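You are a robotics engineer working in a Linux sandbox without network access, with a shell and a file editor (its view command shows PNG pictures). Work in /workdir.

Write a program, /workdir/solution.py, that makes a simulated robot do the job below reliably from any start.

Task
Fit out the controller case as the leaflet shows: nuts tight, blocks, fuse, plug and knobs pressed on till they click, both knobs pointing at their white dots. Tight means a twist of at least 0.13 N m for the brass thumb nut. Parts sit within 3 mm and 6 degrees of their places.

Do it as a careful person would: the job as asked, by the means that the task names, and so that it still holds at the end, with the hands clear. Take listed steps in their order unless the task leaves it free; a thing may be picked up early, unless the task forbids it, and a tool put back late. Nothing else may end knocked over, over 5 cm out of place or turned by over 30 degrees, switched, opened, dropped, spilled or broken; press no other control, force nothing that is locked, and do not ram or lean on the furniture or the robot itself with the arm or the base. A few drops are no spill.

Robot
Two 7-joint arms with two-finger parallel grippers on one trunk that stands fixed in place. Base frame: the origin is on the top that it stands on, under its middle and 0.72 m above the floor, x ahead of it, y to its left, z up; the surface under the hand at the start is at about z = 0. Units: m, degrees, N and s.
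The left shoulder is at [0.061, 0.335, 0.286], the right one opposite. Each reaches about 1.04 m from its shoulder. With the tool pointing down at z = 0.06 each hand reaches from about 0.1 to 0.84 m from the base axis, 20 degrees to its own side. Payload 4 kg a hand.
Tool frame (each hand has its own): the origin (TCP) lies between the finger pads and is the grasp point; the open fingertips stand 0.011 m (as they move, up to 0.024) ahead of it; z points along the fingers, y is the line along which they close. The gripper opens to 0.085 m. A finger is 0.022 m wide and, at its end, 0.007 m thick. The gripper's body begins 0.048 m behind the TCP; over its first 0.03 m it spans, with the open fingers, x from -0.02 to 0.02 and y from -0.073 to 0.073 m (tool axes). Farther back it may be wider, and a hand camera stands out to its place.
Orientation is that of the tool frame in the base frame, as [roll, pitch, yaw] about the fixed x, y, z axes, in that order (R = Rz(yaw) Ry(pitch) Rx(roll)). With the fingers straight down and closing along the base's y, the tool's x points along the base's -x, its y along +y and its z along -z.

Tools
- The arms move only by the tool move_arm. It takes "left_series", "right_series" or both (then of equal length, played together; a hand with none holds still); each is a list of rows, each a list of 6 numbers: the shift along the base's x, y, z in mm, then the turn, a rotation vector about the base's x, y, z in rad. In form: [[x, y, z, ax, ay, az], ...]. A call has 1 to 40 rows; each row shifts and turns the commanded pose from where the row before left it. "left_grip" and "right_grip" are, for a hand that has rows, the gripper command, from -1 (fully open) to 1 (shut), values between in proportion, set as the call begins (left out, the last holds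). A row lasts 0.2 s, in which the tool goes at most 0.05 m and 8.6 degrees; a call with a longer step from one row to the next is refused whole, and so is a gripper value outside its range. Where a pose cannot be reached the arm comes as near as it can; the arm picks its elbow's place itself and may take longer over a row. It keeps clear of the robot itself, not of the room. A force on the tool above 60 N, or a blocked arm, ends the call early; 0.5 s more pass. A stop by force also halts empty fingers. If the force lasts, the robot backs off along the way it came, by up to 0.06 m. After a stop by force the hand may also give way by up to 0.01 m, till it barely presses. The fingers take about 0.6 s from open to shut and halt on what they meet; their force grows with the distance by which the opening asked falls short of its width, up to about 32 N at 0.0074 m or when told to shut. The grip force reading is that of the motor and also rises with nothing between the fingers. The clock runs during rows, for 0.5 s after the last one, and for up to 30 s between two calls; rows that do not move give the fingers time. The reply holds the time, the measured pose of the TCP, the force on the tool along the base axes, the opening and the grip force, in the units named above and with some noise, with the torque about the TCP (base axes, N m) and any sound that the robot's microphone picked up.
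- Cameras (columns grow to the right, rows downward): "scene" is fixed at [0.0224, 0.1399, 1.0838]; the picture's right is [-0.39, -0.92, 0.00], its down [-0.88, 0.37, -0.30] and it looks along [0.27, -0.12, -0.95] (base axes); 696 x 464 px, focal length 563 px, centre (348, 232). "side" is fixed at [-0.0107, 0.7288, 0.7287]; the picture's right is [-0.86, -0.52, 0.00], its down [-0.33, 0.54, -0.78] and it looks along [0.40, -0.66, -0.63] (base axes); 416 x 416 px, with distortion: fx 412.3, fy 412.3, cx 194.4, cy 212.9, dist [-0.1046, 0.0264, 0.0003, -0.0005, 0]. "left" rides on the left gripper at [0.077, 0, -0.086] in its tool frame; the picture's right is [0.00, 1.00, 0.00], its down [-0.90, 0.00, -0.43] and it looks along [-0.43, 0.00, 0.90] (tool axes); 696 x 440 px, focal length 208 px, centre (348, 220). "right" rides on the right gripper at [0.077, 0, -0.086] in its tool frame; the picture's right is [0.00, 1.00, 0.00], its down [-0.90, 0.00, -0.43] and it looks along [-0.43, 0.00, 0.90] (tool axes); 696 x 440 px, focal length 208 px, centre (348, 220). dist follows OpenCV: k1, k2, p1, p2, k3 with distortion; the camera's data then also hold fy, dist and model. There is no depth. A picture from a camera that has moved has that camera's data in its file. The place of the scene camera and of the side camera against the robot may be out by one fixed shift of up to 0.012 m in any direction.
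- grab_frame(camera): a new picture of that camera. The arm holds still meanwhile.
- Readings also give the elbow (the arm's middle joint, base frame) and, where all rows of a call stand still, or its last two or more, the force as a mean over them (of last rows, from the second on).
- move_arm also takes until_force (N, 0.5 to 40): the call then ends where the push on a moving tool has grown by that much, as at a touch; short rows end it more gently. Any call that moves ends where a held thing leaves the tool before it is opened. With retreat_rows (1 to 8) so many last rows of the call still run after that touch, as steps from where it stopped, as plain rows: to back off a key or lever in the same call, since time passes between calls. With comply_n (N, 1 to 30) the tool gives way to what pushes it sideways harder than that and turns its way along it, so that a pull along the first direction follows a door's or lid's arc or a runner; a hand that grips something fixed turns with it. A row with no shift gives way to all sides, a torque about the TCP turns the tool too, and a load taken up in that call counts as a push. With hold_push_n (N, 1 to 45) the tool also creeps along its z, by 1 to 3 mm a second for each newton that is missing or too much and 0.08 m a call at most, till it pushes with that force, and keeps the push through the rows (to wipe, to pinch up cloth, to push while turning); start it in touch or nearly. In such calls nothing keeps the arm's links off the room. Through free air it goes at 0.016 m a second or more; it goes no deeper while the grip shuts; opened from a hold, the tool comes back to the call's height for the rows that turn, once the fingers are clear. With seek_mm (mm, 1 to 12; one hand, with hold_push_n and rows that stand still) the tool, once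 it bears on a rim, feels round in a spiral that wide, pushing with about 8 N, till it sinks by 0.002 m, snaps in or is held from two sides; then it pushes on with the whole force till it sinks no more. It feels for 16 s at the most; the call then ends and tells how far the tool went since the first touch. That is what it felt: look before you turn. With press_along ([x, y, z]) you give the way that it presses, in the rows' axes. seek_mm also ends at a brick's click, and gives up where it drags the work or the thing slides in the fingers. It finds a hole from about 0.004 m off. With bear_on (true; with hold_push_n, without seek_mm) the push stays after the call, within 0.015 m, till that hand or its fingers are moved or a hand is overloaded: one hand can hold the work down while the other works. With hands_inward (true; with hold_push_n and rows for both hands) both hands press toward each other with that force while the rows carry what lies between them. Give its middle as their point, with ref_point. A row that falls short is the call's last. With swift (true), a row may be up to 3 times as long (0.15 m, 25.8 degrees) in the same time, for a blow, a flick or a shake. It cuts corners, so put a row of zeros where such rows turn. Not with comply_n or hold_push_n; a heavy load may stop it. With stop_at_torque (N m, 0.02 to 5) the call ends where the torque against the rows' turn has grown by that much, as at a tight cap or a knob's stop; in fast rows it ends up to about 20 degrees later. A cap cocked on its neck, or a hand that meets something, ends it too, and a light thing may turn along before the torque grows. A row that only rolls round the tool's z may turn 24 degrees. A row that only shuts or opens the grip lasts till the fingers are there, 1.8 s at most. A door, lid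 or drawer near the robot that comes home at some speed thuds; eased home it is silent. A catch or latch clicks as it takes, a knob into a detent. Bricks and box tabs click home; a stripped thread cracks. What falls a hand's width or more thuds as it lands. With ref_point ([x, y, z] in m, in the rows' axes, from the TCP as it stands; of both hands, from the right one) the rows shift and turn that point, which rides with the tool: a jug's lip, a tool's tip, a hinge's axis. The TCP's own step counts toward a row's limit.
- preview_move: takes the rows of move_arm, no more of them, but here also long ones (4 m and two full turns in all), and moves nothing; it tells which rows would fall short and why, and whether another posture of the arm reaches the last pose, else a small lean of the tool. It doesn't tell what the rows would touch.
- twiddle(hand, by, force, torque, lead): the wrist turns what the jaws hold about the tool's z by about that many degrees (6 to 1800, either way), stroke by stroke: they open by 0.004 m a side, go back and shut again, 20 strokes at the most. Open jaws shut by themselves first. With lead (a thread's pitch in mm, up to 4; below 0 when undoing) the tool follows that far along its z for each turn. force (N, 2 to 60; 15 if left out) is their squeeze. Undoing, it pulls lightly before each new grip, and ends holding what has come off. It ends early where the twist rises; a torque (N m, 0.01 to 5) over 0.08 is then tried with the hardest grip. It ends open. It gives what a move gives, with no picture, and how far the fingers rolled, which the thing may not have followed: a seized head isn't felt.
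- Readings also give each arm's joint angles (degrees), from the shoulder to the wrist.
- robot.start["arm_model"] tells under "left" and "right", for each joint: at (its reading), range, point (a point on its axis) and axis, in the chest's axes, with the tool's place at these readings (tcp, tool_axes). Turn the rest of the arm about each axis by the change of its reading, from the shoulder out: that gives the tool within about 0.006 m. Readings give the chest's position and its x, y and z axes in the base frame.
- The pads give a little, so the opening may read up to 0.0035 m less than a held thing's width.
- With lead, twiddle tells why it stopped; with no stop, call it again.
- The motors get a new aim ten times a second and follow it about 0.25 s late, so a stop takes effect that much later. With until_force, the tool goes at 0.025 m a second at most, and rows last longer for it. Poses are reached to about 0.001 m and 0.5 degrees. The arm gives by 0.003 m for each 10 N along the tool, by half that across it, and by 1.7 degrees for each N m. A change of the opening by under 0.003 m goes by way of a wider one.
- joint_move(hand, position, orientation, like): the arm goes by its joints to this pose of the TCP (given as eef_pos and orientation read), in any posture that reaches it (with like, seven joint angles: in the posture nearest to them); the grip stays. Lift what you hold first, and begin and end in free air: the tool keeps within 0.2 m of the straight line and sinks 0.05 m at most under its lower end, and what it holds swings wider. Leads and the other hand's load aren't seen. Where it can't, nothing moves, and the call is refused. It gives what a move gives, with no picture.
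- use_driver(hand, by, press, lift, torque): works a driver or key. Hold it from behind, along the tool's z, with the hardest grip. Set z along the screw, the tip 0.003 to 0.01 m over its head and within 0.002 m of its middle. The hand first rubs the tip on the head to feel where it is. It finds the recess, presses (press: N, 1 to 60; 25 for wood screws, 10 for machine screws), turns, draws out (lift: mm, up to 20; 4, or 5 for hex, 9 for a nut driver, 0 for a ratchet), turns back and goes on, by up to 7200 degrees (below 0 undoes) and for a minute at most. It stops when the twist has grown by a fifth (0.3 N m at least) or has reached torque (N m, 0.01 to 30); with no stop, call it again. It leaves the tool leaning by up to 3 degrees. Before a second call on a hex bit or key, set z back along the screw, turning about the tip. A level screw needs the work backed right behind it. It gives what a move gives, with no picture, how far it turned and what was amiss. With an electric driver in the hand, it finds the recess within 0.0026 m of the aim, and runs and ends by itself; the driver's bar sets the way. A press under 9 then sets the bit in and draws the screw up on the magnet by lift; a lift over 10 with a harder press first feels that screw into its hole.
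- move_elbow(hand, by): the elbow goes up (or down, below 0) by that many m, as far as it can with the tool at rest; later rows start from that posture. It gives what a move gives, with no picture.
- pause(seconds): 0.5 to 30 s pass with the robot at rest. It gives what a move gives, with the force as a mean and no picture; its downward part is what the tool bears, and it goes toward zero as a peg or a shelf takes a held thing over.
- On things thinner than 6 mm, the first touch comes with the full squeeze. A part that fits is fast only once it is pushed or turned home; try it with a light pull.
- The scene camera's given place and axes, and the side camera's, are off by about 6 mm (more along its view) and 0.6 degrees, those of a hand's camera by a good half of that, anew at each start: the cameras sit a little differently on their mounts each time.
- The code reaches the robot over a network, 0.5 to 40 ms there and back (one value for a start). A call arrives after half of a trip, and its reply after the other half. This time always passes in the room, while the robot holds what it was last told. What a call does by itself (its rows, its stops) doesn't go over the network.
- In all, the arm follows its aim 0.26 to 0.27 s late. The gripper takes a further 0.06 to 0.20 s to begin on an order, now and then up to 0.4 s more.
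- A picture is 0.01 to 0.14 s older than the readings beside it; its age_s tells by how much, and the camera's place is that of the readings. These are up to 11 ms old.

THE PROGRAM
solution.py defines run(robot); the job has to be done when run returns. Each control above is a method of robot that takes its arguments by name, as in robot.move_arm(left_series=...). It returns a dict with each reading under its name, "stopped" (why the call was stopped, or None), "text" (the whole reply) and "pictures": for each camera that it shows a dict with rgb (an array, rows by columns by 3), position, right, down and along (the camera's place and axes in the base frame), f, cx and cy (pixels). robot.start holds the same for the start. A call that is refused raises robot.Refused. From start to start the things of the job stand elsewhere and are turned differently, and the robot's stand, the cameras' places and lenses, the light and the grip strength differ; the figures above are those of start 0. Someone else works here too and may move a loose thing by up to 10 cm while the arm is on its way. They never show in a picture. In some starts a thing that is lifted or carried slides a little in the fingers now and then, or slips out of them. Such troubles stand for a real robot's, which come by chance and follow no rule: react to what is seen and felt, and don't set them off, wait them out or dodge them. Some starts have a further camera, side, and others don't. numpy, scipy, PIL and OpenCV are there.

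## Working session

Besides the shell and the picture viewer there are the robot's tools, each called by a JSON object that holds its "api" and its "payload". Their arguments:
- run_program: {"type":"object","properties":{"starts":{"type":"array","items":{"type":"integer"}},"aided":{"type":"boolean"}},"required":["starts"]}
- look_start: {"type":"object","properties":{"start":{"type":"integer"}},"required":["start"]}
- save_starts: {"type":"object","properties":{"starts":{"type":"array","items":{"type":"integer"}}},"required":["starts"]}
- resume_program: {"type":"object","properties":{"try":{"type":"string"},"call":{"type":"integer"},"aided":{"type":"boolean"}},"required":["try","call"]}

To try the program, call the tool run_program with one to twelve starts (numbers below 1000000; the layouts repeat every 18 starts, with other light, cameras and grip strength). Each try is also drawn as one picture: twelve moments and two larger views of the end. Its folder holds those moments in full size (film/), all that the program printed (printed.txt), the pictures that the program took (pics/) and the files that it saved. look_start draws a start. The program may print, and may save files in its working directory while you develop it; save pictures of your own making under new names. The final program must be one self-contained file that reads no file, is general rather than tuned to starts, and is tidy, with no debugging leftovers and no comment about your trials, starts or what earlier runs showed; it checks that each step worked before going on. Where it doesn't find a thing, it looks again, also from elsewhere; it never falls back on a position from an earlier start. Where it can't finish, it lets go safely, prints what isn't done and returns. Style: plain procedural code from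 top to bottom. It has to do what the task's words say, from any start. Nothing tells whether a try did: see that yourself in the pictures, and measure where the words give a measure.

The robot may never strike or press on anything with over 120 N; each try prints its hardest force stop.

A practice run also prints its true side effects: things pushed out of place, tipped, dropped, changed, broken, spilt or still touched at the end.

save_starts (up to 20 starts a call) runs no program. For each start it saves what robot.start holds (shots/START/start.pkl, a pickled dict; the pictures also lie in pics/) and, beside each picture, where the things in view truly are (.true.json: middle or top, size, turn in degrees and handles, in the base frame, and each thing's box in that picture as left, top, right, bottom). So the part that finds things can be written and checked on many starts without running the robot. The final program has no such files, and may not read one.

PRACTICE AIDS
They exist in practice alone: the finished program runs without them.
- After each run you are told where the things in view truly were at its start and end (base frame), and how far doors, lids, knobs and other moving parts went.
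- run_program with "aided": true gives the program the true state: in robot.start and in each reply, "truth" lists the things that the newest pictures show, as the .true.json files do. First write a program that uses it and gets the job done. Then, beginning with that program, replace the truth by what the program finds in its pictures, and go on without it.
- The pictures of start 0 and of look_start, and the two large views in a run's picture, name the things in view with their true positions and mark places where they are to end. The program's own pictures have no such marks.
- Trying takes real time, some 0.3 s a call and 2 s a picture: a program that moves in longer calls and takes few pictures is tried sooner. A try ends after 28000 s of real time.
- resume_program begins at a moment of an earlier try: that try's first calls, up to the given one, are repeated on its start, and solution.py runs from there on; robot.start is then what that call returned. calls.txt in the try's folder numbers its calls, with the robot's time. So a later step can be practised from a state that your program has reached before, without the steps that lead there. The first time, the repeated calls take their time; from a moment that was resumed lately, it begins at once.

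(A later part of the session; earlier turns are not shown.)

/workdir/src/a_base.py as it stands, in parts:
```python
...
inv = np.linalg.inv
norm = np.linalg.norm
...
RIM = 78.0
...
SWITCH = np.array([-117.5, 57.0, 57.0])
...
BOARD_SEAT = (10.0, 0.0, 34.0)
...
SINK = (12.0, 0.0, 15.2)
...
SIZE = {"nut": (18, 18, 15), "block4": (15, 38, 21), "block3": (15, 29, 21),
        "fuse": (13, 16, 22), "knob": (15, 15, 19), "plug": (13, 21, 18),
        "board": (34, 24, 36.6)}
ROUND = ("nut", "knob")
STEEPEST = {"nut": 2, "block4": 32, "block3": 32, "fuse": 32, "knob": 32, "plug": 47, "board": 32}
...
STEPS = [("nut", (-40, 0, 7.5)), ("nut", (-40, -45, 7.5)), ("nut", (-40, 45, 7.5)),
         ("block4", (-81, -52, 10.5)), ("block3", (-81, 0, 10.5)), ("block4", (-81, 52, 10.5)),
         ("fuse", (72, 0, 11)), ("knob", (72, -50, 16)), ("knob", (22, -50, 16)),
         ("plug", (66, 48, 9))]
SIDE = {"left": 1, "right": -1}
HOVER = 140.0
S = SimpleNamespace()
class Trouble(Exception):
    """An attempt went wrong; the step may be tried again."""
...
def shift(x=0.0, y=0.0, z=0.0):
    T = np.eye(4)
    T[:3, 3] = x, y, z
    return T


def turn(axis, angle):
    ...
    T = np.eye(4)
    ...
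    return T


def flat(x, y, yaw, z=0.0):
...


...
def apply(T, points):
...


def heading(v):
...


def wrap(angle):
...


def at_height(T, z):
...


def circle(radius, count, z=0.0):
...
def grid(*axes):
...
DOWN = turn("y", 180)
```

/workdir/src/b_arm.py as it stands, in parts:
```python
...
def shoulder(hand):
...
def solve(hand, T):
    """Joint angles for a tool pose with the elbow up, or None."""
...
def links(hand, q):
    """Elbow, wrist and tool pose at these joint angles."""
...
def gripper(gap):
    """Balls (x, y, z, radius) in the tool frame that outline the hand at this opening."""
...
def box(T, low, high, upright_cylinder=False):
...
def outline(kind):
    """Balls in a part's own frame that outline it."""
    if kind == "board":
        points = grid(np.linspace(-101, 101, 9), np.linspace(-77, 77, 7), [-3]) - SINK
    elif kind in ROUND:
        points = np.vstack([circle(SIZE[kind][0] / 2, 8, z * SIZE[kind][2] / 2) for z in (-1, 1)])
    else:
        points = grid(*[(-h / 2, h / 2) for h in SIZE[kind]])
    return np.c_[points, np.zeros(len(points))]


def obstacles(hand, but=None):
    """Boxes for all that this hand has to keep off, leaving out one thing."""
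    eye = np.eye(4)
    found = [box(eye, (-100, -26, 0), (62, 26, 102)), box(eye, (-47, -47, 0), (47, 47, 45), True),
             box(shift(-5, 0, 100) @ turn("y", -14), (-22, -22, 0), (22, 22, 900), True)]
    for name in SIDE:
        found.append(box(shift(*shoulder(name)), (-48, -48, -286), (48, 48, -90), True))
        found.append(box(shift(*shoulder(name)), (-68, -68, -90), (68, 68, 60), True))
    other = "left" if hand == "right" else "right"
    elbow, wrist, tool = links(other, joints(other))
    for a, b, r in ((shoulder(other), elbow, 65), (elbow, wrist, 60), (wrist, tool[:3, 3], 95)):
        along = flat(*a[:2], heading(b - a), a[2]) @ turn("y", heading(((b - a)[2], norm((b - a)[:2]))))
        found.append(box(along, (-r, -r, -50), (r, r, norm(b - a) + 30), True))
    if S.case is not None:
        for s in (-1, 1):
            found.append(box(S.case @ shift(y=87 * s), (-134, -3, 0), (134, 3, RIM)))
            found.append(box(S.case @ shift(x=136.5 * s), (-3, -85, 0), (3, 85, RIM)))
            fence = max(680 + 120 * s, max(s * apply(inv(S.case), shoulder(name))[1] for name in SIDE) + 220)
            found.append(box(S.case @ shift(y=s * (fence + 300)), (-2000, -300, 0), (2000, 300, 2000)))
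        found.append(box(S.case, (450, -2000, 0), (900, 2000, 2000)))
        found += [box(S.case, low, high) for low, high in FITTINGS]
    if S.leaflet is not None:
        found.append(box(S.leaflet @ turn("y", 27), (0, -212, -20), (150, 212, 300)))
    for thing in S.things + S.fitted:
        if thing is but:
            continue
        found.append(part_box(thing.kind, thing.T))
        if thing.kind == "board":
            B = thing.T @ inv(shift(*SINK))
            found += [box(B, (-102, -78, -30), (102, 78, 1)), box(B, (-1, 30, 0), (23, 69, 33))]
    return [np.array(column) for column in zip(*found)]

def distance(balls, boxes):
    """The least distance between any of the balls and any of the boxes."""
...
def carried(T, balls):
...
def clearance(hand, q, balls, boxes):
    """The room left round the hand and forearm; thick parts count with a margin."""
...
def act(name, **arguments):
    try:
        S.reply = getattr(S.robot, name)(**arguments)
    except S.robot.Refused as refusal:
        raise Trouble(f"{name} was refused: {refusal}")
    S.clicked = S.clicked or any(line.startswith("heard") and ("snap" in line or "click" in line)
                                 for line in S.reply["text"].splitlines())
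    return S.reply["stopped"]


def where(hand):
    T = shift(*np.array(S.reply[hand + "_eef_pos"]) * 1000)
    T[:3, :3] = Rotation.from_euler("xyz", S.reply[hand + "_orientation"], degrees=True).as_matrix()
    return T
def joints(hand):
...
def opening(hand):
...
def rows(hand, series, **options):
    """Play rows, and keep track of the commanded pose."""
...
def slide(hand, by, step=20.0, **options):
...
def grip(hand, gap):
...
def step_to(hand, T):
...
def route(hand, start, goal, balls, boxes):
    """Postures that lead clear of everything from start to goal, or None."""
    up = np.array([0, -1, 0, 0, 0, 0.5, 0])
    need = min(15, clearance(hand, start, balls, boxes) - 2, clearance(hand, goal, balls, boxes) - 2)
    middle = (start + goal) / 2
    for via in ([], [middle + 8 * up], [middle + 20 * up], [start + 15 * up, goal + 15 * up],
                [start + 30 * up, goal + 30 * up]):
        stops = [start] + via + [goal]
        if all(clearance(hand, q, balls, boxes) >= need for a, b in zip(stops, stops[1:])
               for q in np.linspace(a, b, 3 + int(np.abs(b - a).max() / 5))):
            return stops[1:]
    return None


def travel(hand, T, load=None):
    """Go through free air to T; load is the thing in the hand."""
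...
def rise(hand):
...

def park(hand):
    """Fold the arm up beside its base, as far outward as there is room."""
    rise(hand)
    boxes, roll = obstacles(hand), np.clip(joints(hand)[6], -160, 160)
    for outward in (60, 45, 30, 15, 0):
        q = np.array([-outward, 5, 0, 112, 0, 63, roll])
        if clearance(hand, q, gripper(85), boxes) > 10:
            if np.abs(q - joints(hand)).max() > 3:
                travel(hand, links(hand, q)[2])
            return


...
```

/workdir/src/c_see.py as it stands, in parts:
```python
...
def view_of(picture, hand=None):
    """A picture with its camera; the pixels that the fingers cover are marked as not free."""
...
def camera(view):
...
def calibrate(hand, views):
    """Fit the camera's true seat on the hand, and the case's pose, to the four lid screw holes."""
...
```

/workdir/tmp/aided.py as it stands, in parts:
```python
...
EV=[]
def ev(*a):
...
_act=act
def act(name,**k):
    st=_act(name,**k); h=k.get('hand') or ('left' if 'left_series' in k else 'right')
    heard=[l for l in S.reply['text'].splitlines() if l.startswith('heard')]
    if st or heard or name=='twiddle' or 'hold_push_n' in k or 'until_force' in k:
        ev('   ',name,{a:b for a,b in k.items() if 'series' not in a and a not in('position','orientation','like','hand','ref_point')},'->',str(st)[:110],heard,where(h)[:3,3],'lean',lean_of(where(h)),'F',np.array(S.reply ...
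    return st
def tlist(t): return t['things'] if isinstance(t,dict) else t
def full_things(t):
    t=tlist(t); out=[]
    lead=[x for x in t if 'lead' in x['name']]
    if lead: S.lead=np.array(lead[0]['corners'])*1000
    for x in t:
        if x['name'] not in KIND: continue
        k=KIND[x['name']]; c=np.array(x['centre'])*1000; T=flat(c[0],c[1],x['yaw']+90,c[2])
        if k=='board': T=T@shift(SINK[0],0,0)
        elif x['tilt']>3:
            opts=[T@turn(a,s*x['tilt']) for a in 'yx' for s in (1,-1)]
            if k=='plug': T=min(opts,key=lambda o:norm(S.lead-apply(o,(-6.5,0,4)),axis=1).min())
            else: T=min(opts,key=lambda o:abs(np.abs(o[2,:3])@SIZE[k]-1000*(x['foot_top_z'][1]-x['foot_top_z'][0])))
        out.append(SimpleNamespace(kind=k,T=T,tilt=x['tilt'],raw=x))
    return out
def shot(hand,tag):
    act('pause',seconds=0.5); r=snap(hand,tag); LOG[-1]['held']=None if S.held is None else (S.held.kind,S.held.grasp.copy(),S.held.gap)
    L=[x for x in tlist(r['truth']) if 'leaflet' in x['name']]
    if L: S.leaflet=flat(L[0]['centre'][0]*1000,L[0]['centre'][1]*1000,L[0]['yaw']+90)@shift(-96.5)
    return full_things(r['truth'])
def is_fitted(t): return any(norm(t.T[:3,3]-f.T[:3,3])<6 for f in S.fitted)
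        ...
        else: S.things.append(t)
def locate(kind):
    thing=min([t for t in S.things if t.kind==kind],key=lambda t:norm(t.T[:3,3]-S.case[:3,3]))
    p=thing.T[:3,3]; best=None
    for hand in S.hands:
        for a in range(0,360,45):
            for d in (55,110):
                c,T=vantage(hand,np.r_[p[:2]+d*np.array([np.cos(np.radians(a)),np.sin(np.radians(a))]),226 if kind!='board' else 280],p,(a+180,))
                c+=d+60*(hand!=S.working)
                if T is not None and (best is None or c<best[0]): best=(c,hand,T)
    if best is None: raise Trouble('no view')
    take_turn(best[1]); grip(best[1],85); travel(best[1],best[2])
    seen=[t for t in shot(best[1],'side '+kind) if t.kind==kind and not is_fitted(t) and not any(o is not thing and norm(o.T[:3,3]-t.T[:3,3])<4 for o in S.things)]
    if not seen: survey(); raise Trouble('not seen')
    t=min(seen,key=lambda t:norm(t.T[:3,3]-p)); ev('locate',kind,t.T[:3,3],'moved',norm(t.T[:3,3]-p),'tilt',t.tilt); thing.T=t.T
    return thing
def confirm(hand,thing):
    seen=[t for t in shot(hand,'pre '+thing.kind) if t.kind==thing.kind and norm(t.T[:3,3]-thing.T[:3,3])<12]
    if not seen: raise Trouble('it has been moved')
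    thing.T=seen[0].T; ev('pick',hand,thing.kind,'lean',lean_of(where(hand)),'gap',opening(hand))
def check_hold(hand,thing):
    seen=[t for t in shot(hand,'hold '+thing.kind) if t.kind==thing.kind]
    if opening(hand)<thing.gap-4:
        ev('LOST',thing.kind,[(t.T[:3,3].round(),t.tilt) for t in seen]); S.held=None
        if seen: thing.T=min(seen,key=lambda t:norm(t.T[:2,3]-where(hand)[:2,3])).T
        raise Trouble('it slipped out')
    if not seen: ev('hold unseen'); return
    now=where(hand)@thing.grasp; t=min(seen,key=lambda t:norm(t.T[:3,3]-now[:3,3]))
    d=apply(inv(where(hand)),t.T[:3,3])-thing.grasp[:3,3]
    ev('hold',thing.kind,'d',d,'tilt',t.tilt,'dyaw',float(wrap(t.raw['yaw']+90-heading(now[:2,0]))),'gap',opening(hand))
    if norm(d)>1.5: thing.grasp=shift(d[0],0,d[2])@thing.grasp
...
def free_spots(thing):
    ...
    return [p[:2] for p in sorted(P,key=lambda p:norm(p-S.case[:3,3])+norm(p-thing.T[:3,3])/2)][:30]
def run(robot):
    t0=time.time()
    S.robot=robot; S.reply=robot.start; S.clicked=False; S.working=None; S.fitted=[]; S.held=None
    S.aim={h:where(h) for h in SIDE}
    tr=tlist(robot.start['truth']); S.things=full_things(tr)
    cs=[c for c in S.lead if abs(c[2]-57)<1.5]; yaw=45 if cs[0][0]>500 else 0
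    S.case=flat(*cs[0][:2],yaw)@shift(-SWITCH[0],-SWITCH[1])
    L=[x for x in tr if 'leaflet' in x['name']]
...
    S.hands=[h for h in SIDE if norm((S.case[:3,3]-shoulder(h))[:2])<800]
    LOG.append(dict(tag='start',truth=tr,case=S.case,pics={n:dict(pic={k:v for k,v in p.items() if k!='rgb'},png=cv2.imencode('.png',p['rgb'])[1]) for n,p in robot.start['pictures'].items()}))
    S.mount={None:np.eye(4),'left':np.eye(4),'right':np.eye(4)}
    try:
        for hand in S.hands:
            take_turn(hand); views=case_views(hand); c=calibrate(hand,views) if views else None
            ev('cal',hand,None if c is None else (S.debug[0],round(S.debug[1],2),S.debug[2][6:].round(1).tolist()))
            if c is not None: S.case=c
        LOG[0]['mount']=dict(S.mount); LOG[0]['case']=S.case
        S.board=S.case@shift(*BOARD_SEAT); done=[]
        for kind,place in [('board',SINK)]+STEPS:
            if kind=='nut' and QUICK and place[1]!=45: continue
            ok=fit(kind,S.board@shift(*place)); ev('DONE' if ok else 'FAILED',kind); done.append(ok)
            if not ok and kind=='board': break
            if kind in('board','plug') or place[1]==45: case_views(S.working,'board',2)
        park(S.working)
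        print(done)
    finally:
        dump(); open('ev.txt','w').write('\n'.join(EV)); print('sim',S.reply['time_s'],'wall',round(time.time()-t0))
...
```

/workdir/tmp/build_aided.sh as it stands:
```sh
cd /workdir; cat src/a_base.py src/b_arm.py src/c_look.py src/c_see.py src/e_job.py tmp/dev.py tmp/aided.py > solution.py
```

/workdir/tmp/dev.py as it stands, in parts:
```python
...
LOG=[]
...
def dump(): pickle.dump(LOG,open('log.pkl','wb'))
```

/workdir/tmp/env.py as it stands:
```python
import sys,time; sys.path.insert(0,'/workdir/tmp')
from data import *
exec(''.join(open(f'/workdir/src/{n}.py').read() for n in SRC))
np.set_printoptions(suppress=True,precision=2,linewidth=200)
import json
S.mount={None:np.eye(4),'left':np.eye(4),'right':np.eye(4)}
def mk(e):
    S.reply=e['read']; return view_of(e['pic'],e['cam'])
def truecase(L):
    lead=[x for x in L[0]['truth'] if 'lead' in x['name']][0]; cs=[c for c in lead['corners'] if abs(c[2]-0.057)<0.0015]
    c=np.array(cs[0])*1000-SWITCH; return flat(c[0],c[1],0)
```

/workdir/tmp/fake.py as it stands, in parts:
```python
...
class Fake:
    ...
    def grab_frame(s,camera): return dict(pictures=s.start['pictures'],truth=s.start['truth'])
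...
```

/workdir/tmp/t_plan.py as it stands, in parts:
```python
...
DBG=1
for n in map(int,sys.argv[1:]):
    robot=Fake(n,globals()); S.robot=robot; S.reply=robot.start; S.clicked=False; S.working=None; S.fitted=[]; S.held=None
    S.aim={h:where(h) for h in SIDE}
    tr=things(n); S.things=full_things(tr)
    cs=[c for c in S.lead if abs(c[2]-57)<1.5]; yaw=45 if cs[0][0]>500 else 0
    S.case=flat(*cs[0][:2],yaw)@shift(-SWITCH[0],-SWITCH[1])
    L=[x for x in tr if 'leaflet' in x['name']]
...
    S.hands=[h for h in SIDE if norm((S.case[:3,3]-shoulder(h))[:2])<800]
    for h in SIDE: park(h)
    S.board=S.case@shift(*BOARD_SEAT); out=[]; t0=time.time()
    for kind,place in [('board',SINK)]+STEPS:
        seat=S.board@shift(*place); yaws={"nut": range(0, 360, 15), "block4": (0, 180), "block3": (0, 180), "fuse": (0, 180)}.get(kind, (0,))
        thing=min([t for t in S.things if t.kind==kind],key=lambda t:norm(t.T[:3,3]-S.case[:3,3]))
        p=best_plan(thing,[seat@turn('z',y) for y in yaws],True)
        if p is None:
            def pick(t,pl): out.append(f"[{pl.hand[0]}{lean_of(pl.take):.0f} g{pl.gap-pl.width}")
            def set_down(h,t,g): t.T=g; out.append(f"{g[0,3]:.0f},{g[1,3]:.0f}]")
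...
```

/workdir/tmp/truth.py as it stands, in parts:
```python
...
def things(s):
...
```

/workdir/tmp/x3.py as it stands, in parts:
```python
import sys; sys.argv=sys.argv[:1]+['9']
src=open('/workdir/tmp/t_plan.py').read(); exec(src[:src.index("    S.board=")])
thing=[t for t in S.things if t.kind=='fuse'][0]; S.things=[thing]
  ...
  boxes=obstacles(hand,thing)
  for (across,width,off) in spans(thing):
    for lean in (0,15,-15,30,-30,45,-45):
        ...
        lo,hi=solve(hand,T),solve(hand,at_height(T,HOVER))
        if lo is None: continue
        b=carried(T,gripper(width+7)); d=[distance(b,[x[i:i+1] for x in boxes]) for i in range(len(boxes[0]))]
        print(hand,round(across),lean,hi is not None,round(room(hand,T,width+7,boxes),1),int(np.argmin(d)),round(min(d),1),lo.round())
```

View /workdir/tmp/a.png

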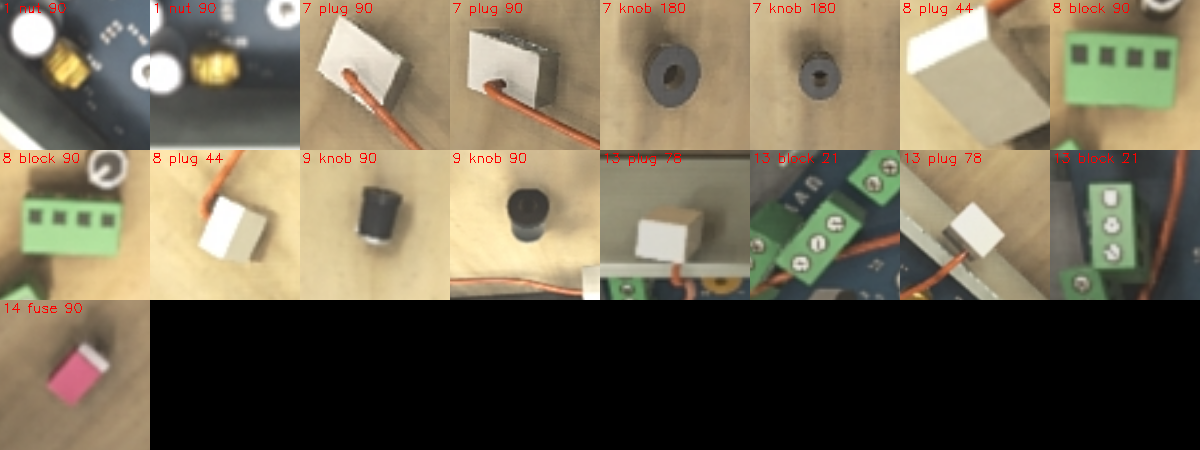

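```bash
cd /workdir; cat tmp/t_case.py | head -30; python - <<'E'
s=open('src/b_arm.py').read()
s=s.replace('''    else:
        points = grid(*[(-h / 2, h / 2) for h in SIZE[kind]])''','''    else:
        points = grid((-0.5, 0.5), np.linspace(-0.5, 0.5, 5), (-0.5, 0.5)) * SIZE[kind]''')
s=s.replace('''    elbow, wrist, tool = links(other, joints(other))
''','''    elbow, wrist, tool = links(other, S.rest[other] if other == S.working else joints(other))
''')
s=s.replace('''    """Boxes for all that this hand has to keep off, leaving out one thing."""''','''    """Boxes for all that this hand has to keep off when its turn comes, leaving out one thing."""''')
s=s.replace('''    if S.leaflet is not None:
        found.append(box(S.leaflet @ turn("y", 27), (0, -212, -20), (150, 212, 300)))
''','''        leaflet, half = (S.case @ shift(150), 320) if S.leaflet is None else (S.leaflet, 212)
        found.append(box(leaflet @ turn("y", 27), (0, -half, -20), (150, half, 300)))
''')
s=s.replace('''                                 for line in S.reply["text"].splitlines())
''','''                                 for line in S.reply["text"].splitlines())
    thing = S.held
    if thing is not None and opening(S.working) < thing.gap - 6:
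        S.aim[S.working] = where(S.working)
        thing.T, S.held = at_height(where(S.working) @ thing.grasp, 10), None
        raise Trouble(f"the {thing.kind} slipped out of the fingers")
''')
a=s.index('def park'); s=s[:a]+'''def rest_posture(hand):
    """The arm folded up beside its base, as far outward as there is room."""
    boxes = obstacles(hand)
    postures = [np.array([-outward, 5, 0, 112, 0, 63, 0]) for outward in (60, 45, 30, 15, 0)]
    return next((q for q in postures if clearance(hand, q, gripper(85), boxes) > 10), joints(hand))


def park(hand):
    rise(hand)
    q = np.r_[S.rest[hand][:6], np.clip(joints(hand)[6], -160, 160)]
    if clearance(hand, q, gripper(85), obstacles(hand)) < 5:
        q = S.rest[hand]
    if np.abs(q - joints(hand)).max() > 3:
        travel(hand, links(hand, q)[2])


def take_turn(hand):
    """Let this arm work, with the other one out of its way."""
    if S.working != hand:
        park("left" if hand == "right" else "right")
        S.working = hand
'''
open('src/b_arm.py','w').write(s)
E
cat > src/c_look.py <<'E'


# ---------------------------------------------------------------- taking pictures

LENS = np.array([77.0, 0.0, -86.0])


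def take_picture(hand):
    """A view from this hand's camera, once the arm has settled."""
    act("pause", seconds=0.5)
    return view_of(S.robot.grab_frame(camera=hand)["pictures"][hand], hand)


def in_sight(eye, target, boxes):
    ray = np.linspace(target + (0, 0, 12), eye, 50)[3:]
    return distance(np.c_[ray, np.zeros(len(ray))], boxes) > 0


def vantage(hand, eyes, target, yaws):
    """The cost and pose of the handiest way to see the target with the camera at one of the eyes."""
    boxes, balls, now = obstacles(hand), gripper(85), joints(hand)
    options = []
    for eye in eyes:
        if target[2] < 50 and not in_sight(eye, target, boxes):
            continue
        for yaw, lean in itertools.product(yaws, (0, 20, 40, -20)):
            T = turn("z", yaw) @ turn("y", -lean) @ DOWN
            T[:3, 3] = eye - T[:3, :3] @ LENS
            x, y, z = T[:3, :3].T @ (target - eye)
            if T[2, 3] > HOVER - 25 and -0.42 < x / z < 0.3 and abs(y) < 0.8 * z:
                q = solve(hand, T)
                if q is not None:
                    options.append((np.abs(q - now).max() + abs(lean) + norm(target - eye) / 2, q, T))
    for cost, q, T in sorted(options, key=lambda option: option[0]):
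        if clearance(hand, q, balls, boxes) > 15:
            return cost + 70 * (hand != S.working), T
    return np.inf, None


def look(target, eyes, hands, yaws=range(0, 360, 30)):
    """A view of the target from one of the eyes, or None if no hand gets there."""
    (_, T), hand = min(((vantage(hand, eyes, target, yaws), hand) for hand in hands), key=lambda pair: pair[0][0])
    if T is None:
        return None
    take_turn(hand)
    rise(hand)
    travel(hand, T)
    return take_picture(hand)


def look_around(target, heights, count):
    """Up to count views of the target from well different directions."""
    start = np.random.uniform(0, 45)
    eyes = np.vstack([apply(flat(*target[:2], start), circle(radius * height, 8, height))
                      for radius in (0.3, 0.55, 0.85) for height in heights])
    views = []
    while len(views) < count:
        view = look(target, eyes, [views[0].hand] if views else S.hands)
        view = view or look(target, eyes, S.hands)
        if view is None:
            break
        views.append(view)
        rays, taken = eyes - target, camera(view)[:3, 3] - target
        eyes = eyes[rays @ taken < np.cos(np.radians(25)) * norm(rays, axis=1) * norm(taken)]
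    return views
E
cat > src/e_job.py <<'E'


# ---------------------------------------------------------------- choosing grasps

def upright(T):
    return T[2, 2] > 0.9


def lean_of(T):
    return np.degrees(np.arccos(np.clip(-T[2, 2], -1, 1)))


def height_of(kind, T):
    return np.abs(T[2, :3]) @ SIZE[kind]


def spans(thing, firm):
    """Where the fingers can close on a thing: heading, width, and their offset along its side.

    A firm grasp is in the middle. Across its short side the plug can only be pinched beside its lead.
    """
    R, size = thing.T[:3, :3], SIZE[thing.kind]
    if thing.kind in ROUND and abs(R[2, 2]) > 0.9:
        return [(across, size[0], 0) for across in range(0, 360, 15)]
    offsets = [(0,) if firm or thing.kind in ROUND else (0, -8, 8)] * 2
    if thing.kind == "plug":
        offsets[0] = () if firm else (-14, 14)
    if thing.kind == "board":
        offsets = [(0,), ()]
    return [(heading(R[:, i]) + flip, size[i], offset) for i in (0, 1) if abs(R[2, i]) < 0.5
            for flip in (0, 180) for offset in offsets[i]]


def room(hand, T, gap, boxes):
    """The clearance at a low tool pose and at hover height over it; below zero if it won't do."""
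    low, balls = solve(hand, T), gripper(gap)
    high = None if low is None else solve(hand, at_height(T, HOVER))
    if high is None or np.abs(high - low).max() > 45 or apply(T, balls[:, :3])[:, 2].min() < 1.5:
        return -1.0
    return min(clearance(hand, q, balls, boxes) for q in (low, high))


def under_lead(balls):
    """Whether any of the balls would lift the lead on its way up."""
    d = S.lead[:, None] - balls[:, :3]
    return ((norm(d[..., :2], axis=2) < balls[:, 3] + 7) & (d[..., 2] > -balls[:, 3] - 2)).any()


def entry_for(hand, thing, T, width, gap, boxes):
    """The sideways shift at which to come down and go up again clear of the lead, and its cost."""
    balls = carried(T, np.vstack([gripper(gap), gripper(width)]))
    if thing.kind == "plug":
        return np.zeros(3), 0
    balls = np.vstack([balls, carried(thing.T, outline(thing.kind))])
    for aside in (0, 25, -25, 45, -45):
        entry = aside * np.cross(T[:3, 1], (0, 0, 1))
        if not under_lead(balls + np.r_[entry, 0]) and all(
                room(hand, shift(*entry * k) @ T, gap, boxes) > 3 for k in (0.5, 1) if aside):
            return entry, 4 * abs(aside)
    return np.zeros(3), 1000


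def grasps(thing, leans, firm):
    """The ways in which the hands can take a thing where it lies, the handiest first."""
    height, ways = height_of(thing.kind, thing.T), []
    tips = 12 if thing.kind == "board" else np.clip(height - 11, 3, 8) if upright(thing.T) else 2.5
    for hand in S.hands:
        boxes = obstacles(hand, thing)
        for (across, width, offset), lean in itertools.product(spans(thing, firm), leans):
            c, s = np.cos(np.radians(lean)), np.sin(np.radians(lean))
            middle = flat(*thing.T[:2, 3], across - 90, thing.T[2, 3] - height / 2 + tips + 9 * c + 11 * abs(s))
            for back in (0, 3, 6, 9) if lean and not upright(thing.T) else (0,):
                T = middle @ shift(offset - back * np.sign(s)) @ turn("y", -lean) @ DOWN @ shift(z=-15)
                for spare in (20, 12, 7):
                    free = room(hand, T, width + spare, boxes)
                    if free > 1 + spare / 5:
                        entry, cost = entry_for(hand, thing, T, width, width + spare, boxes)
                        cost += 4 * abs(lean) + 6 * (20 - spare) - 6 * min(free, 10) + 10 * (back + abs(offset))
                        cost += np.abs(solve(hand, T) - joints(hand)).max() / 4 + 40 * (hand != S.working)
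                        ways.append(SimpleNamespace(hand=hand, take=T, width=width, gap=width + spare, entry=entry,
                                                    grasp=gripped(thing, T), boxes=boxes, cost=cost))
                        break
    return sorted(ways, key=lambda way: way.cost)


def gripped(thing, tool):
    """The thing's pose in the tool frame, once the fingers have centred and squared it."""
    H = inv(tool) @ thing.T
    H[1, 3] = 0
    axis = H[:3, np.abs(H[1, :3]).argmax()]
    if thing.kind in ROUND:
        axis = np.array([0, 1, 0]) - H[1, 2] * H[:3, 2]
    square = Rotation.align_vectors([[0, np.sign(axis[1]), 0]], [axis])[0]
    H[:3, :3] = square.as_matrix() @ H[:3, :3]
    return H


def winding(plug, way, put):
    """How far the plug is left turned from its heading on the board, counting whole turns."""
    now = wrap(heading(plug.T[:2, 1]) - heading(S.case[:2, 1]))
    near = apply(inv(plug.T), S.lead[norm(S.lead - plug.T[:3, 3], axis=1) < 40])
    if abs(now) > 120 and near[:, 1].sum() * now < 0:
        now -= 360 * np.sign(now)
    path = [links(way.hand, q)[2] for q in np.linspace(solve(way.hand, way.take), solve(way.hand, put), 12)]
    return abs(now + sum(wrap(heading(b[:2, 1]) - heading(a[:2, 1])) for a, b in zip(path, path[1:])))


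def fitting_plan(thing, seats):
    """The handiest way to bring a thing straight to one of the seats, or None."""
    plans = []
    for leans in ((0,), (15, -15, 30, -30), (45, -45)):
        for way, seat in itertools.product(grasps(thing, leans, True)[:60], seats):
            put = seat @ inv(way.grasp)
            free = room(way.hand, put, way.width + 8, way.boxes) if lean_of(put) <= STEEPEST[thing.kind] else -1
            if free < 1.5 or thing.kind == "plug" and winding(thing, way, put) > 180:
                continue
            roll = solve(way.hand, put)[6]
            cost = way.cost + 4 * lean_of(put) - 6 * min(free, 8)
            cost += 3 * (SIDE[way.hand] * roll + 160) if thing.kind == "nut" else abs(
                roll - solve(way.hand, way.take)[6]) / 4
            plans.append((cost, way, seat))
        if any(cost < 300 for cost, _, _ in plans):
            break
    return min(plans, key=lambda plan: plan[0], default=None)


def landing(thing, grasp, spot, yaw):
    """The pose in which a thing so held can be set down: upright, or as near to it as the wrist can tip it."""
    lean = wrap(heading((-grasp[2, 2], -grasp[0, 2])))
    while abs(lean) > 50:
        lean -= 90 * np.sign(lean)
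    R = turn("z", yaw) @ turn("y", -lean) @ DOWN @ grasp
    R[:3, 3] = *spot, height_of(thing.kind, R) / 2
    return R


def staging_plan(thing, seats):
    """The handiest way to move a thing to a free spot from which it can be fitted, or None."""
    ways, spots, useless = grasps(thing, (0, 15, -15, 30, -30, 45, -45), False), free_spots(thing), set()
    ways.sort(key=lambda way: way.cost - 400 * landing(thing, way.grasp, (0, 0), 0)[2, 2])
    for way in ways[:80]:
        turns = heading(way.take[:2, 1]) - 90 + np.array([0, 45, -45, 90, -90, 135, -135, 180])
        for (i, spot), yaw in itertools.product(enumerate(spots[:8]), turns):
            goal = landing(thing, way.grasp, spot, yaw)
            put = goal @ inv(way.grasp)
            if i in useless or room(way.hand, put, way.width + 10, way.boxes) < 5:
                continue
            if thing.kind == "plug" and winding(thing, way, put) > 70:
                continue
            there, thing.T = thing.T, goal
            good = not upright(goal) or fitting_plan(thing, seats) is not None
            thing.T = there
            if good:
                return way.cost, way, goal
            useless.add(i)
    return None


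# ---------------------------------------------------------------- taking and setting down

def sink(hand, depth, force):
    """Go straight down, or till something pushes back."""
    slide(hand, (0, 0, -depth), step=3.0, until_force=force)


def pick(thing, way):
    """Take the thing this way, after a last look at it, and lift it."""
    hand, entry = way.hand, shift(*way.entry)
    take_turn(hand)
    grip(hand, way.gap)
    travel(hand, at_height(entry @ way.take, HOVER))
    step_to(hand, shift(z=45) @ entry @ way.take)
    before = thing.T
    confirm(hand, thing)
    spin = 0 if thing.kind in ROUND and abs(before[2, 2]) > 0.9 else heading((thing.T @ inv(before))[:2, 0])
    take = flat(*thing.T[:2, 3], spin) @ shift(*-before[:2, 3]) @ way.take
    step_to(hand, shift(z=28) @ entry @ take)
    sink(hand, 28, 5)
    if way.entry.any():
        slide(hand, -way.entry, step=3.0, until_force=5)
    if norm(where(hand)[:3, 3] - take[:3, 3]) > 4.5:
        raise Trouble(f"the fingers met something beside the {thing.kind}")
    grip(hand, 0)
    if not -4.5 < opening(hand) - way.width < (5 if thing.kind == "plug" else 1.5):
        grip(hand, way.gap)
        raise Trouble(f"the fingers didn't close on the {thing.kind} alone")
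    thing.grasp, thing.gap, S.held = gripped(thing, where(hand)), opening(hand), thing
    if way.entry.any():
        slide(hand, (0, 0, 2))
        slide(hand, way.entry, step=4.0)
    slide(hand, (0, 0, 12), step=4.0)
    rise(hand)


def bring(hand, thing, goal, above):
    """Carry the held thing to a height over its goal, allowing for how it sits in the fingers."""
    travel(hand, at_height(goal @ inv(thing.grasp), HOVER), thing)
    for _ in range(3):
        before = thing.grasp
        check_hold(hand, thing)
        T = shift(z=above) @ goal @ inv(thing.grasp)
        if where(hand)[2, 3] < T[2, 3] + 10 and np.abs(thing.grasp - before).max() < 0.5:
            return
        step_to(hand, T)


def let_go(hand, thing):
    thing.T, S.held = where(hand) @ thing.grasp, None
    grip(hand, thing.gap + 9)
    slide(hand, (0, 0, 30), step=8.0)
    rise(hand)


def set_down(hand, thing, goal):
    bring(hand, thing, goal, 14)
    sink(hand, 20, 3)
    let_go(hand, thing)


def recover():
    """After a mishap: raise the hand, and put down what it holds."""
    hand, thing = S.working, S.held
    S.aim[hand] = where(hand)
    rise(hand)
    if thing is not None:
        boxes, now = obstacles(hand, thing), heading(where(hand)[:2, 1]) - 90
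        for spot, yaw in itertools.product(free_spots(thing), (0, 45, -45, 90, -90, 135, -135, 180)):
            goal = landing(thing, thing.grasp, spot, now + yaw)
            put = goal @ inv(thing.grasp)
            if room(hand, shift(z=8) @ put, thing.gap + 10, boxes) > 5:
                return set_down(hand, thing, goal)
        raise Trouble(f"there is no room to put the {thing.kind} down")


# ---------------------------------------------------------------- fitting

def over_seat(hand, thing, seat):
    return (where(hand) @ thing.grasp)[2, 3] - seat[2, 3]


def feel_in(hand, force, reach):
    """Feel round for the hole, and push the held part into it."""
    down = {} if lean_of(where(hand)) < 3 else {"press_along": [0, 0, -1]}
    rows(hand, [np.zeros(6)] * 2, hold_push_n=force, seek_mm=reach, **down)


def lay_board(hand, thing, seat):
    bring(hand, thing, seat, 20)
    sink(hand, 24, 7)
    if over_seat(hand, thing, seat) > 3:
        feel_in(hand, 7, 4)
    if over_seat(hand, thing, seat) > 4:
        raise Trouble("the board doesn't go over the studs")
    let_go(hand, thing)


def screw_on(hand, thing, seat):
    """Set a nut on its stud, start the thread and twist it tight."""
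    bring(hand, thing, seat, 17)
    sink(hand, 15, 3)
    if over_seat(hand, thing, seat) > 6:
        feel_in(hand, 5, 3)
    T = where(hand) @ thing.grasp
    if norm(T[:2, 3] - seat[:2, 3]) > 3:
        raise Trouble("the nut came down beside its stud")
    count = int(min(40, (165 - SIDE[hand] * joints(hand)[6]) / 8))
    rows(hand, [[0, 0, 0, 0, 0, -np.radians(8)]] * count, hold_push_n=4,
         ref_point=((T - where(hand))[:3, 3] / 1000).tolist())
    if slide(hand, (0, 0, 6), step=1.0, until_force=4) is None:
        raise Trouble("the nut's thread didn't take")
    thing.T, S.held = where(hand) @ thing.grasp, None
    grip(hand, 28)
    step_to(hand, flat(*thing.T[:2, 3], heading(where(hand)[:2, 1]) - 90, seat[2, 3] + 26) @ DOWN)
    for _ in range(6):
        stopped = act("twiddle", hand=hand, by=1800, lead=0.8, torque=0.18)
        S.aim[hand] = where(hand)
        if stopped:
            break
    slide(hand, (0, 0, 30), step=8.0)
    rise(hand)
    if not stopped or "torque" not in stopped:
        raise Trouble("the nut didn't come tight")


def press_on(hand, thing, seat):
    """Press a block, the fuse, a knob or the plug on till it clicks."""
    above = 20 if thing.kind == "knob" else 15
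    bring(hand, thing, seat, above)
    S.clicked = False
    sink(hand, above + 7, 12)
    if not S.clicked:
        slide(hand, (0, 0, 3))
        feel_in(hand, 16, 3)
    if not S.clicked:
        raise Trouble(f"the {thing.kind} didn't click home")
    let_go(hand, thing)


def fit(kind, seat):
    """Fetch a part of this kind and fit it at its seat; tells whether that worked."""
    yaws = {"nut": range(0, 360, 15), "block4": (0, 180), "block3": (0, 180), "fuse": (0, 180)}.get(kind, (0,))
    seats = [seat @ turn("z", yaw) for yaw in yaws]
    for _ in range(12):
        try:
            recover()
            thing = locate(kind)
            plan = fitting_plan(thing, seats)
            staging = staging_plan(thing, seats) if plan is None or plan[0] > 900 else None
            if staging is not None and (plan is None or staging[0] < 900):
                _, way, goal = staging
                pick(thing, way)
                set_down(way.hand, thing, goal)
                continue
            if plan is None:
                raise Trouble(f"no hand can take the {kind} where it lies")
            _, way, goal = plan
            pick(thing, way)
            {"board": lay_board, "nut": screw_on}.get(kind, press_on)(way.hand, thing, goal)
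            thing.T = goal
            S.things = [other for other in S.things if other is not thing]
            S.fitted.append(thing)
            return True
        except Trouble as trouble:
            print(f"{kind}: {trouble}")
    return False
E
```

```text
SRC=['a_base','b_arm','c_see']
exec(open('/workdir/tmp/env.py').read())
for s in range(18):
    st=pickle.load(open(f'/workdir/shots/{s}/start.pkl','rb')); S.reply=st; out=[]; t=time.time()
    for cam in ('scene','left','right'):
        v=view_of(st['pictures'][cam],None if cam=='scene' else cam); sc,T=guess_case(v)
        out.append(f"{cam} {sc:.3f} ({T[0,3]:.0f},{T[1,3]:.0f},{heading(T[:2,0]):.0f})")
    print(s,*out,round(time.time()-t,1))
```

```bash
cd /workdir; python - <<'E'
s=open('tmp/aided.py').read()
s=s.replace("if lead: S.lead=np","if lead: S.truelead=np").replace("norm(S.lead-apply(o","norm(S.truelead-apply(o").replace("for c in S.lead if","for c in S.truelead if")
s=s.replace("def shot(hand,tag):","TAG=['']\ndef take_picture(hand):\n    S.seen=shot(hand,TAG[0]); return view_of(LOG[-1]['pic']|{'rgb':cv2.imdecode(LOG[-1]['png'],1)},hand)\ndef shot(hand,tag):")
a=s.index('def locate'); b=s.index('def confirm')
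s=s[:a]+'''def around(thing):
    kind=thing.kind
    for k in range(2):
        p=thing.T[:3,3]; TAG[0]='side '+kind; n=len(LOG); views=look_around(p,(215,280) if kind!='board' else (290,),3)
        for e in LOG[n:]: e['group']=n; e['target']=p.copy()
        seen=[t for e in LOG[n:] for t in full_things(e['truth']) if t.kind==kind and not is_fitted(t) and not any(o is not thing and norm(o.T[:3,3]-t.T[:3,3])<4 for o in S.things)]
        if not seen: raise Trouble('not seen')
        t=min(seen,key=lambda t:norm(t.T[:3,3]-p)); ev('locate',kind,t.T[:3,3],'moved',norm(t.T[:3,3]-p),'tilt',t.tilt,len(views)); thing.T=t.T
        if norm(t.T[:3,3]-p)<45: break
    return thing
def locate(kind): return around(min([t for t in S.things if t.kind==kind],key=lambda t:norm(t.T[:3,3]-S.case[:3,3])))
'''+s[b:]
a=s.index('def run(robot)')
s=s[:a]+'''def setup(robot):
    S.robot=robot; S.reply=robot.start; S.clicked=False; S.working=None; S.fitted=[]; S.held=None; S.lead=np.zeros((0,3))
    S.aim={h:where(h) for h in SIDE}
    tr=tlist(robot.start['truth']); S.things=full_things(tr)
    cs=[c for c in S.truelead if abs(c[2]-57)<1.5]; yaw=45 if cs[0][0]>500 else 0
    S.case=flat(*cs[0][:2],yaw)@shift(-SWITCH[0],-SWITCH[1])
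    L=[x for x in tr if 'leaflet' in x['name']]
    S.leaflet=flat(L[0]['centre'][0]*1000,L[0]['centre'][1]*1000,L[0]['yaw']+90)@shift(-96.5) if L else S.case@shift(187,0)
    S.hands=[h for h in SIDE if norm((S.case[:3,3]-shoulder(h))[:2])<800]
    S.rest={h:rest_posture(h) for h in SIDE}
    LOG.append(dict(tag='start',truth=tr,case=S.case,pics={n:dict(pic={k:v for k,v in p.items() if k!='rgb'},png=cv2.imencode('.png',p['rgb'])[1]) for n,p in robot.start['pictures'].items()},read={k:v for k,v in S.reply.items() if k not in('pictures','text','truth','arm_model')}))
    S.mount={None:np.eye(4),'left':np.eye(4),'right':np.eye(4)}
def case_views(hand,tag='cal',n=6):
    views=[]; yaw=heading(S.case[:2,0]); C=apply(S.case,(0,0,RIM)); take_turn(hand); grip(hand,85); TAG[0]=tag
    sides=sorted((1,-1),key=lambda s:vantage(hand,[apply(S.case,(0,-20*s,290))],C,(yaw+90*s,))[0])
    for s in sides:
        for eye in ((-60,-40*s,400),(0,-20*s,290),(0,-45*s,226))[::1 if s==sides[0] else -1]:
            if len(views)<n:
                v=look(C,[apply(S.case,eye)],[hand],(yaw+90*s,))
                if v: views.append(v)
    return views
def run(robot):
    t0=time.time(); setup(robot); rng=np.random.default_rng(int(S.things[0].T[0,3]))
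    try:
        for hand in S.hands:
            views=case_views(hand); c=calibrate(hand,views) if views else None
            ev('cal',hand,len(views),None if c is None else (S.debug[0],round(S.debug[1],2),S.debug[2][6:].round(1).tolist()))
            if c is not None: S.case=c
        LOG[0]['mount']=dict(S.mount); LOG[0]['case']=S.case
        TAG[0]='survey'
        for p in ((-30,-270),(-250,-220),(-290,20),(-130,230),(100,230)):
            try: ev('survey',p,len(look_around(apply(S.case,(*p,0)),(340,),1)))
            except Trouble as e: ev('survey',e)
        S.board=S.case@shift(*BOARD_SEAT)
        ev('board',fit('board',S.board@shift(*SINK))); case_views(S.working,'board',3)
        for i,thing in enumerate(sorted(S.things,key=lambda t:t.kind=='plug')):
            for k in range(2):
                try:
                    recover(); around(thing)
                    if abs(apply(inv(S.case),thing.T[:3,3])[1])<90: break
                    ways=grasps(thing,(0,15,-15,30,-30),True)
                    if not ways: ev('no way'); break
                    w=ways[0]; pick(thing,w); h=w.hand; check_hold(h,thing)
                    if k==1 and rng.random()<0.4 and thing.kind!='plug': goal=flat(*apply(S.case,(rng.uniform(-90,100),rng.uniform(-60,60),0))[:2],0)
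                    else: goal=flat(*free_spots(thing)[rng.integers(6)],0)
                    T=where(h); T[:2,3]=goal[:2,3]; T=T@turn('y',rng.choice([-25,-12,12,25]))
                    if solve(h,T) is not None: travel(h,T,thing)
                    check_hold(h,thing); thing.T=at_height(where(h)@thing.grasp,10); S.held=None; grip(h,60); act('pause',seconds=1)
                    if k==1: around(thing)
                except Trouble as e: ev('trouble',thing.kind,e)
    finally:
        dump(); open('ev.txt','w').write('\\n'.join(EV)); print('sim',S.reply['time_s'],'wall',round(time.time()-t0))
'''
s=s.replace("""    if opening(hand)<thing.gap-4:
        ev('LOST',thing.kind,[(t.T[:3,3].round(),t.tilt) for t in seen]); S.held=None
        if seen: thing.T=min(seen,key=lambda t:norm(t.T[:2,3]-where(hand)[:2,3])).T
        raise Trouble('it slipped out')
""","")
s=s.replace("    st=_act(name,**k); h=","    st=_act(name,**k); h=")
open('tmp/aided.py','w').write(s)
s=open('tmp/t_plan.py').read()
a=s.index("for n in map")
s=s[:a]+'''for n in map(int,sys.argv[1:]):
    setup(Fake(n,globals()))
    for h in SIDE: park(h)
    S.board=S.case@shift(*BOARD_SEAT); out=[]; t0=time.time()
    for kind,place in [('board',SINK)]+STEPS:
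        seat=S.board@shift(*place); seats=[seat@turn('z',y) for y in {"nut": range(0, 360, 15), "block4": (0, 180), "block3": (0, 180), "fuse": (0, 180)}.get(kind, (0,))]
        thing=min([t for t in S.things if t.kind==kind],key=lambda t:norm(t.T[:3,3]-S.case[:3,3]))
        def take_picture(h): return SimpleNamespace(hand=h,given=where(h)@shift(*LENS))
        nv=len(look_around(thing.T[:3,3],(215,280),3))
        p=fitting_plan(thing,seats)
        if p is None:
            st=staging_plan(thing,seats)
            if st: out.append(f"[{st[1].hand[0]}{lean_of(st[1].take):.0f} {st[2][0,3]:.0f},{st[2][1,3]:.0f},{st[2][2,2]:.1f}]"); thing.T=st[2]; p=fitting_plan(thing,seats)
        out.append(f"{kind[:2]}{'' if nv==3 else '!%d'%nv}:"+('NONE' if p is None else f"{p[1].hand[0]}{lean_of(p[1].take):.0f}/{lean_of(p[2]@inv(p[1].grasp)):.0f}"+(f"g{p[1].gap-p[1].width}" if p[1].gap-p[1].width<20 else '')))
        S.things = [other for other in S.things if other is not thing]; thing.T=seat; S.fitted.append(thing)
    print(n,' '.join(out),round(time.time()-t0),flush=True)
'''
open('tmp/t_plan.py','w').write(s)
E
sh tmp/build_aided.sh;  (python tmp/t_plan.py $(seq 0 8) > tmp/o1.txt 2>&1 & python tmp/t_plan.py $(seq 9 17) > tmp/o2.txt 2>&1; wait); cat tmp/o1.txt tmp/o2.txt
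```

```text
Traceback (most recent call last):
  File "/workdir/tmp/t_plan.py", line 14, in <module>
    nv=len(look_around(thing.T[:3,3],(215,280),3))
           ~~~~~~~~~~~^^^^^^^^^^^^^^^^^^^^^^^^^^^
  File "<string>", line 414, in look_around
  File "<string>", line 403, in look
  File "<string>", line 325, in travel
Trouble: no free way for the right arm
9 bo:r0/0 nu:r0/0 nu:r0/0 nu:r0/0 bl:r0/0 bl:r15/15 bl:l15/15 fu:NONE kn:r0/0 kn:r0/0 [r0 434,-89,1.0] pl:r0/0 7
Traceback (most recent call last):
  File "/workdir/tmp/t_plan.py", line 14, in <module>
    nv=len(look_around(thing.T[:3,3],(215,280),3))
           ~~~~~~~~~~~^^^^^^^^^^^^^^^^^^^^^^^^^^^
  File "<string>", line 414, in look_around
  File "<string>", line 403, in look
  File "<string>", line 325, in travel
Trouble: no free way for the right arm
```

```bash
cd /workdir; python - <<'E'
s=open('src/b_arm.py').read()
s=s.replace('''    for via in ([], [middle + 8 * up], [middle + 20 * up], [start + 15 * up, goal + 15 * up],
                [start + 30 * up, goal + 30 * up]):
''','''    ahead = [np.array([np.clip(q[0], -45, 45), 10, 0, 95, 0, 75, q[6]]) for q in (start, middle, goal)]
    for via in ([], [middle + 8 * up], [middle + 20 * up], [start + 15 * up, goal + 15 * up], ahead[1:2], ahead[::2],
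                [start + 30 * up, goal + 30 * up], [start + 15 * up, ahead[1], goal + 15 * up]):
''')
open('src/b_arm.py','w').write(s)
s=open('src/c_look.py').read()
s=s.replace('''                if q is not None:
                    options.append((np.abs(q - now).max() + abs(lean) + norm(target - eye) / 2, q, T))
''','''                if q is not None and abs(q[4]) < 70:
                    options.append((np.abs(q - now).max() + abs(lean) + norm(target - eye) / 2, q, T))
''').replace("if clearance(hand, q, balls, boxes) > 15:","if clearance(hand, q, balls, boxes) > 15 and route(hand, now, q, balls, boxes):")
open('src/c_look.py','w').write(s)
E
sh tmp/build_aided.sh;  (python tmp/t_plan.py $(seq 0 8) > tmp/o1.txt 2>&1 & python tmp/t_plan.py $(seq 9 17) > tmp/o2.txt 2>&1; wait); cat tmp/o1.txt tmp/o2.txt; sed -i 's/spans(thing):/spans(thing,False):/; s/@turn(.y.,-lean)@DOWN/@shift(off)@turn("y",-lean)@DOWN/; s/if lo is None: continue/if lo is None or room(hand,T,width+7,boxes)<-0.9 or hi is None: continue/; s/round(across),lean/round(across),off,lean/' tmp/x3.py; python tmp/x3.py
```

```text
FAKE: unreachable row
0 bo:r0/0 nu:r0/0 nu:l0/0 nu:r0/0 bl:r0/0 [r30 314,211,1.0] bl:r0/0 bl:r0/0 fu:l15/15 kn:r0/0 kn:l0/0 pl:r0/0 7
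1 bo:r15/15 nu:r0/0 nu:r0/0 nu:r0/0 bl:r0/0 bl:r0/0 bl:r0/0 [r45 858,-569,1.0] fu:r30/30 kn:r15/15 kn:r0/0 pl:r0/0 4
FAKE: unreachable row
2 bo:r0/0 nu:r0/0 nu:r0/0 nu:l0/0 bl:r0/0 bl:l0/0 bl:r0/0 fu:r15/15 kn:l0/0 kn:l0/0 pl:r0/0 6
3 bo:r0/0 nu:r0/0 nu:r0/0 nu:r0/0 bl:r0/0 bl:r0/0 bl:r0/0g12 fu:r30/30 kn:l0/0 kn:l0/0 pl:r0/0 6
4 bo:r0/0 nu:r0/0 nu:r0/0 [r15 284,211,1.0] nu:r0/0 bl:r0/0 bl:r0/0 bl:l30/30 fu:l0/0 kn:l0/0 kn:l0/0 [r0 434,211,1.0] pl:r0/0 7
5 bo:l0/0 nu:r0/0 nu:r0/0 [r15 314,211,1.0] nu:r0/0 bl:r0/0 bl:r0/0 bl:r0/0 fu:r15/15 kn:l0/0 kn:l0/0 pl:r0/0 8
6 bo:l0/0 nu:r0/0 nu:r0/0 nu:l0/0 bl:r0/0 bl:r0/0 bl:r0/0 fu:r15/15 kn:r0/0 kn:r0/0 pl:l30/30g12 6
7 bo:r15/15 nu:r0/0 nu:r0/0 [r15 374,211,1.0] nu:r0/0 bl:r30/30g12 bl:r0/0 bl:r0/0g7 fu:r0/0 kn:l0/0 kn:l15/15 [r0 434,211,-0.0] pl:NONE 11
8 bo:l0/0 nu:r0/0 nu:r0/0 nu:r0/0 bl:r0/0 bl:r0/0 bl:r0/0 fu:r30/30 kn:r0/0 kn:l0/0 pl:r15/29 7
9 bo:r0/0 nu:r0/0 nu:r0/0 nu:r0/0 bl:r0/0 bl:r15/15 bl:l15/15 fu:NONE kn:r0/0 kn:r0/0 [r0 434,-89,1.0] pl:r0/0 7
10 bo:r15/15 nu:r0/0 nu:r0/0 [r45 234,211,1.0] nu:r0/0 bl:r0/0 bl:r0/0 bl:r0/0 fu:l15/15 kn:l0/0 kn:l0/0 pl:r30/30g12 16
11 bo:l0/0 nu:r0/0 nu:r0/0 [r45 364,211,1.0] nu:r0/0 bl:r0/0 bl:r0/0 bl:r0/0 fu:l0/0 kn:r0/0 kn:r0/0 pl:r15/15 9
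12 bo:r0/0 nu:l0/0 nu:r0/0 nu:l0/0 bl:r0/0 bl:r0/0g12 bl:r0/0 fu:r15/15 kn:r0/0 kn:l0/0 [r15 434,211,1.0] pl:r0/0 6
13 bo:r0/0 nu:r0/0 nu:l0/0 nu:r0/0 bl:r15/15 bl:r0/0 bl:r0/0 fu:l0/0 kn:r0/0 kn:l0/0 pl:r0/0 6
14 bo:r0/0 nu:l0/0 [r15 254,211,1.0] nu:r0/0 [r15 254,211,1.0] nu:r0/0 bl:r0/0 bl:r0/0 bl:r30/30 fu:l30/30 kn:r0/0 kn:r0/0 [r0 434,211,1.0] pl:r0/0 9
15 bo:r15/15 nu:r0/0 nu:r0/0 nu:r0/0 [r15 384,-39,1.0] bl:l0/0 bl:l0/0 bl:r0/0 fu:r0/0 kn:r0/0 kn:r0/0 pl:r0/0 7
16 bo:r0/0 nu:r0/0 nu:r0/0 [r15 314,211,1.0] nu:r0/0 bl:r0/0g12 bl:r0/0 bl:r15/15 fu:l0/0 kn:l0/0 kn:l0/0 pl:r0/0 8
17 bo:r0/0 nu:r0/0 nu:r0/0 nu:r0/0 bl:l0/0 bl:l0/0 bl:r0/0 fu:r15/15 kn:r0/0g7 kn:r0/0 [r0 384,-39,1.0] pl:r0/0 8
right 200 -8 30 True 0.3 11 0.3 [-43.  39.   0. 135. -23.  36.  -5.]
```

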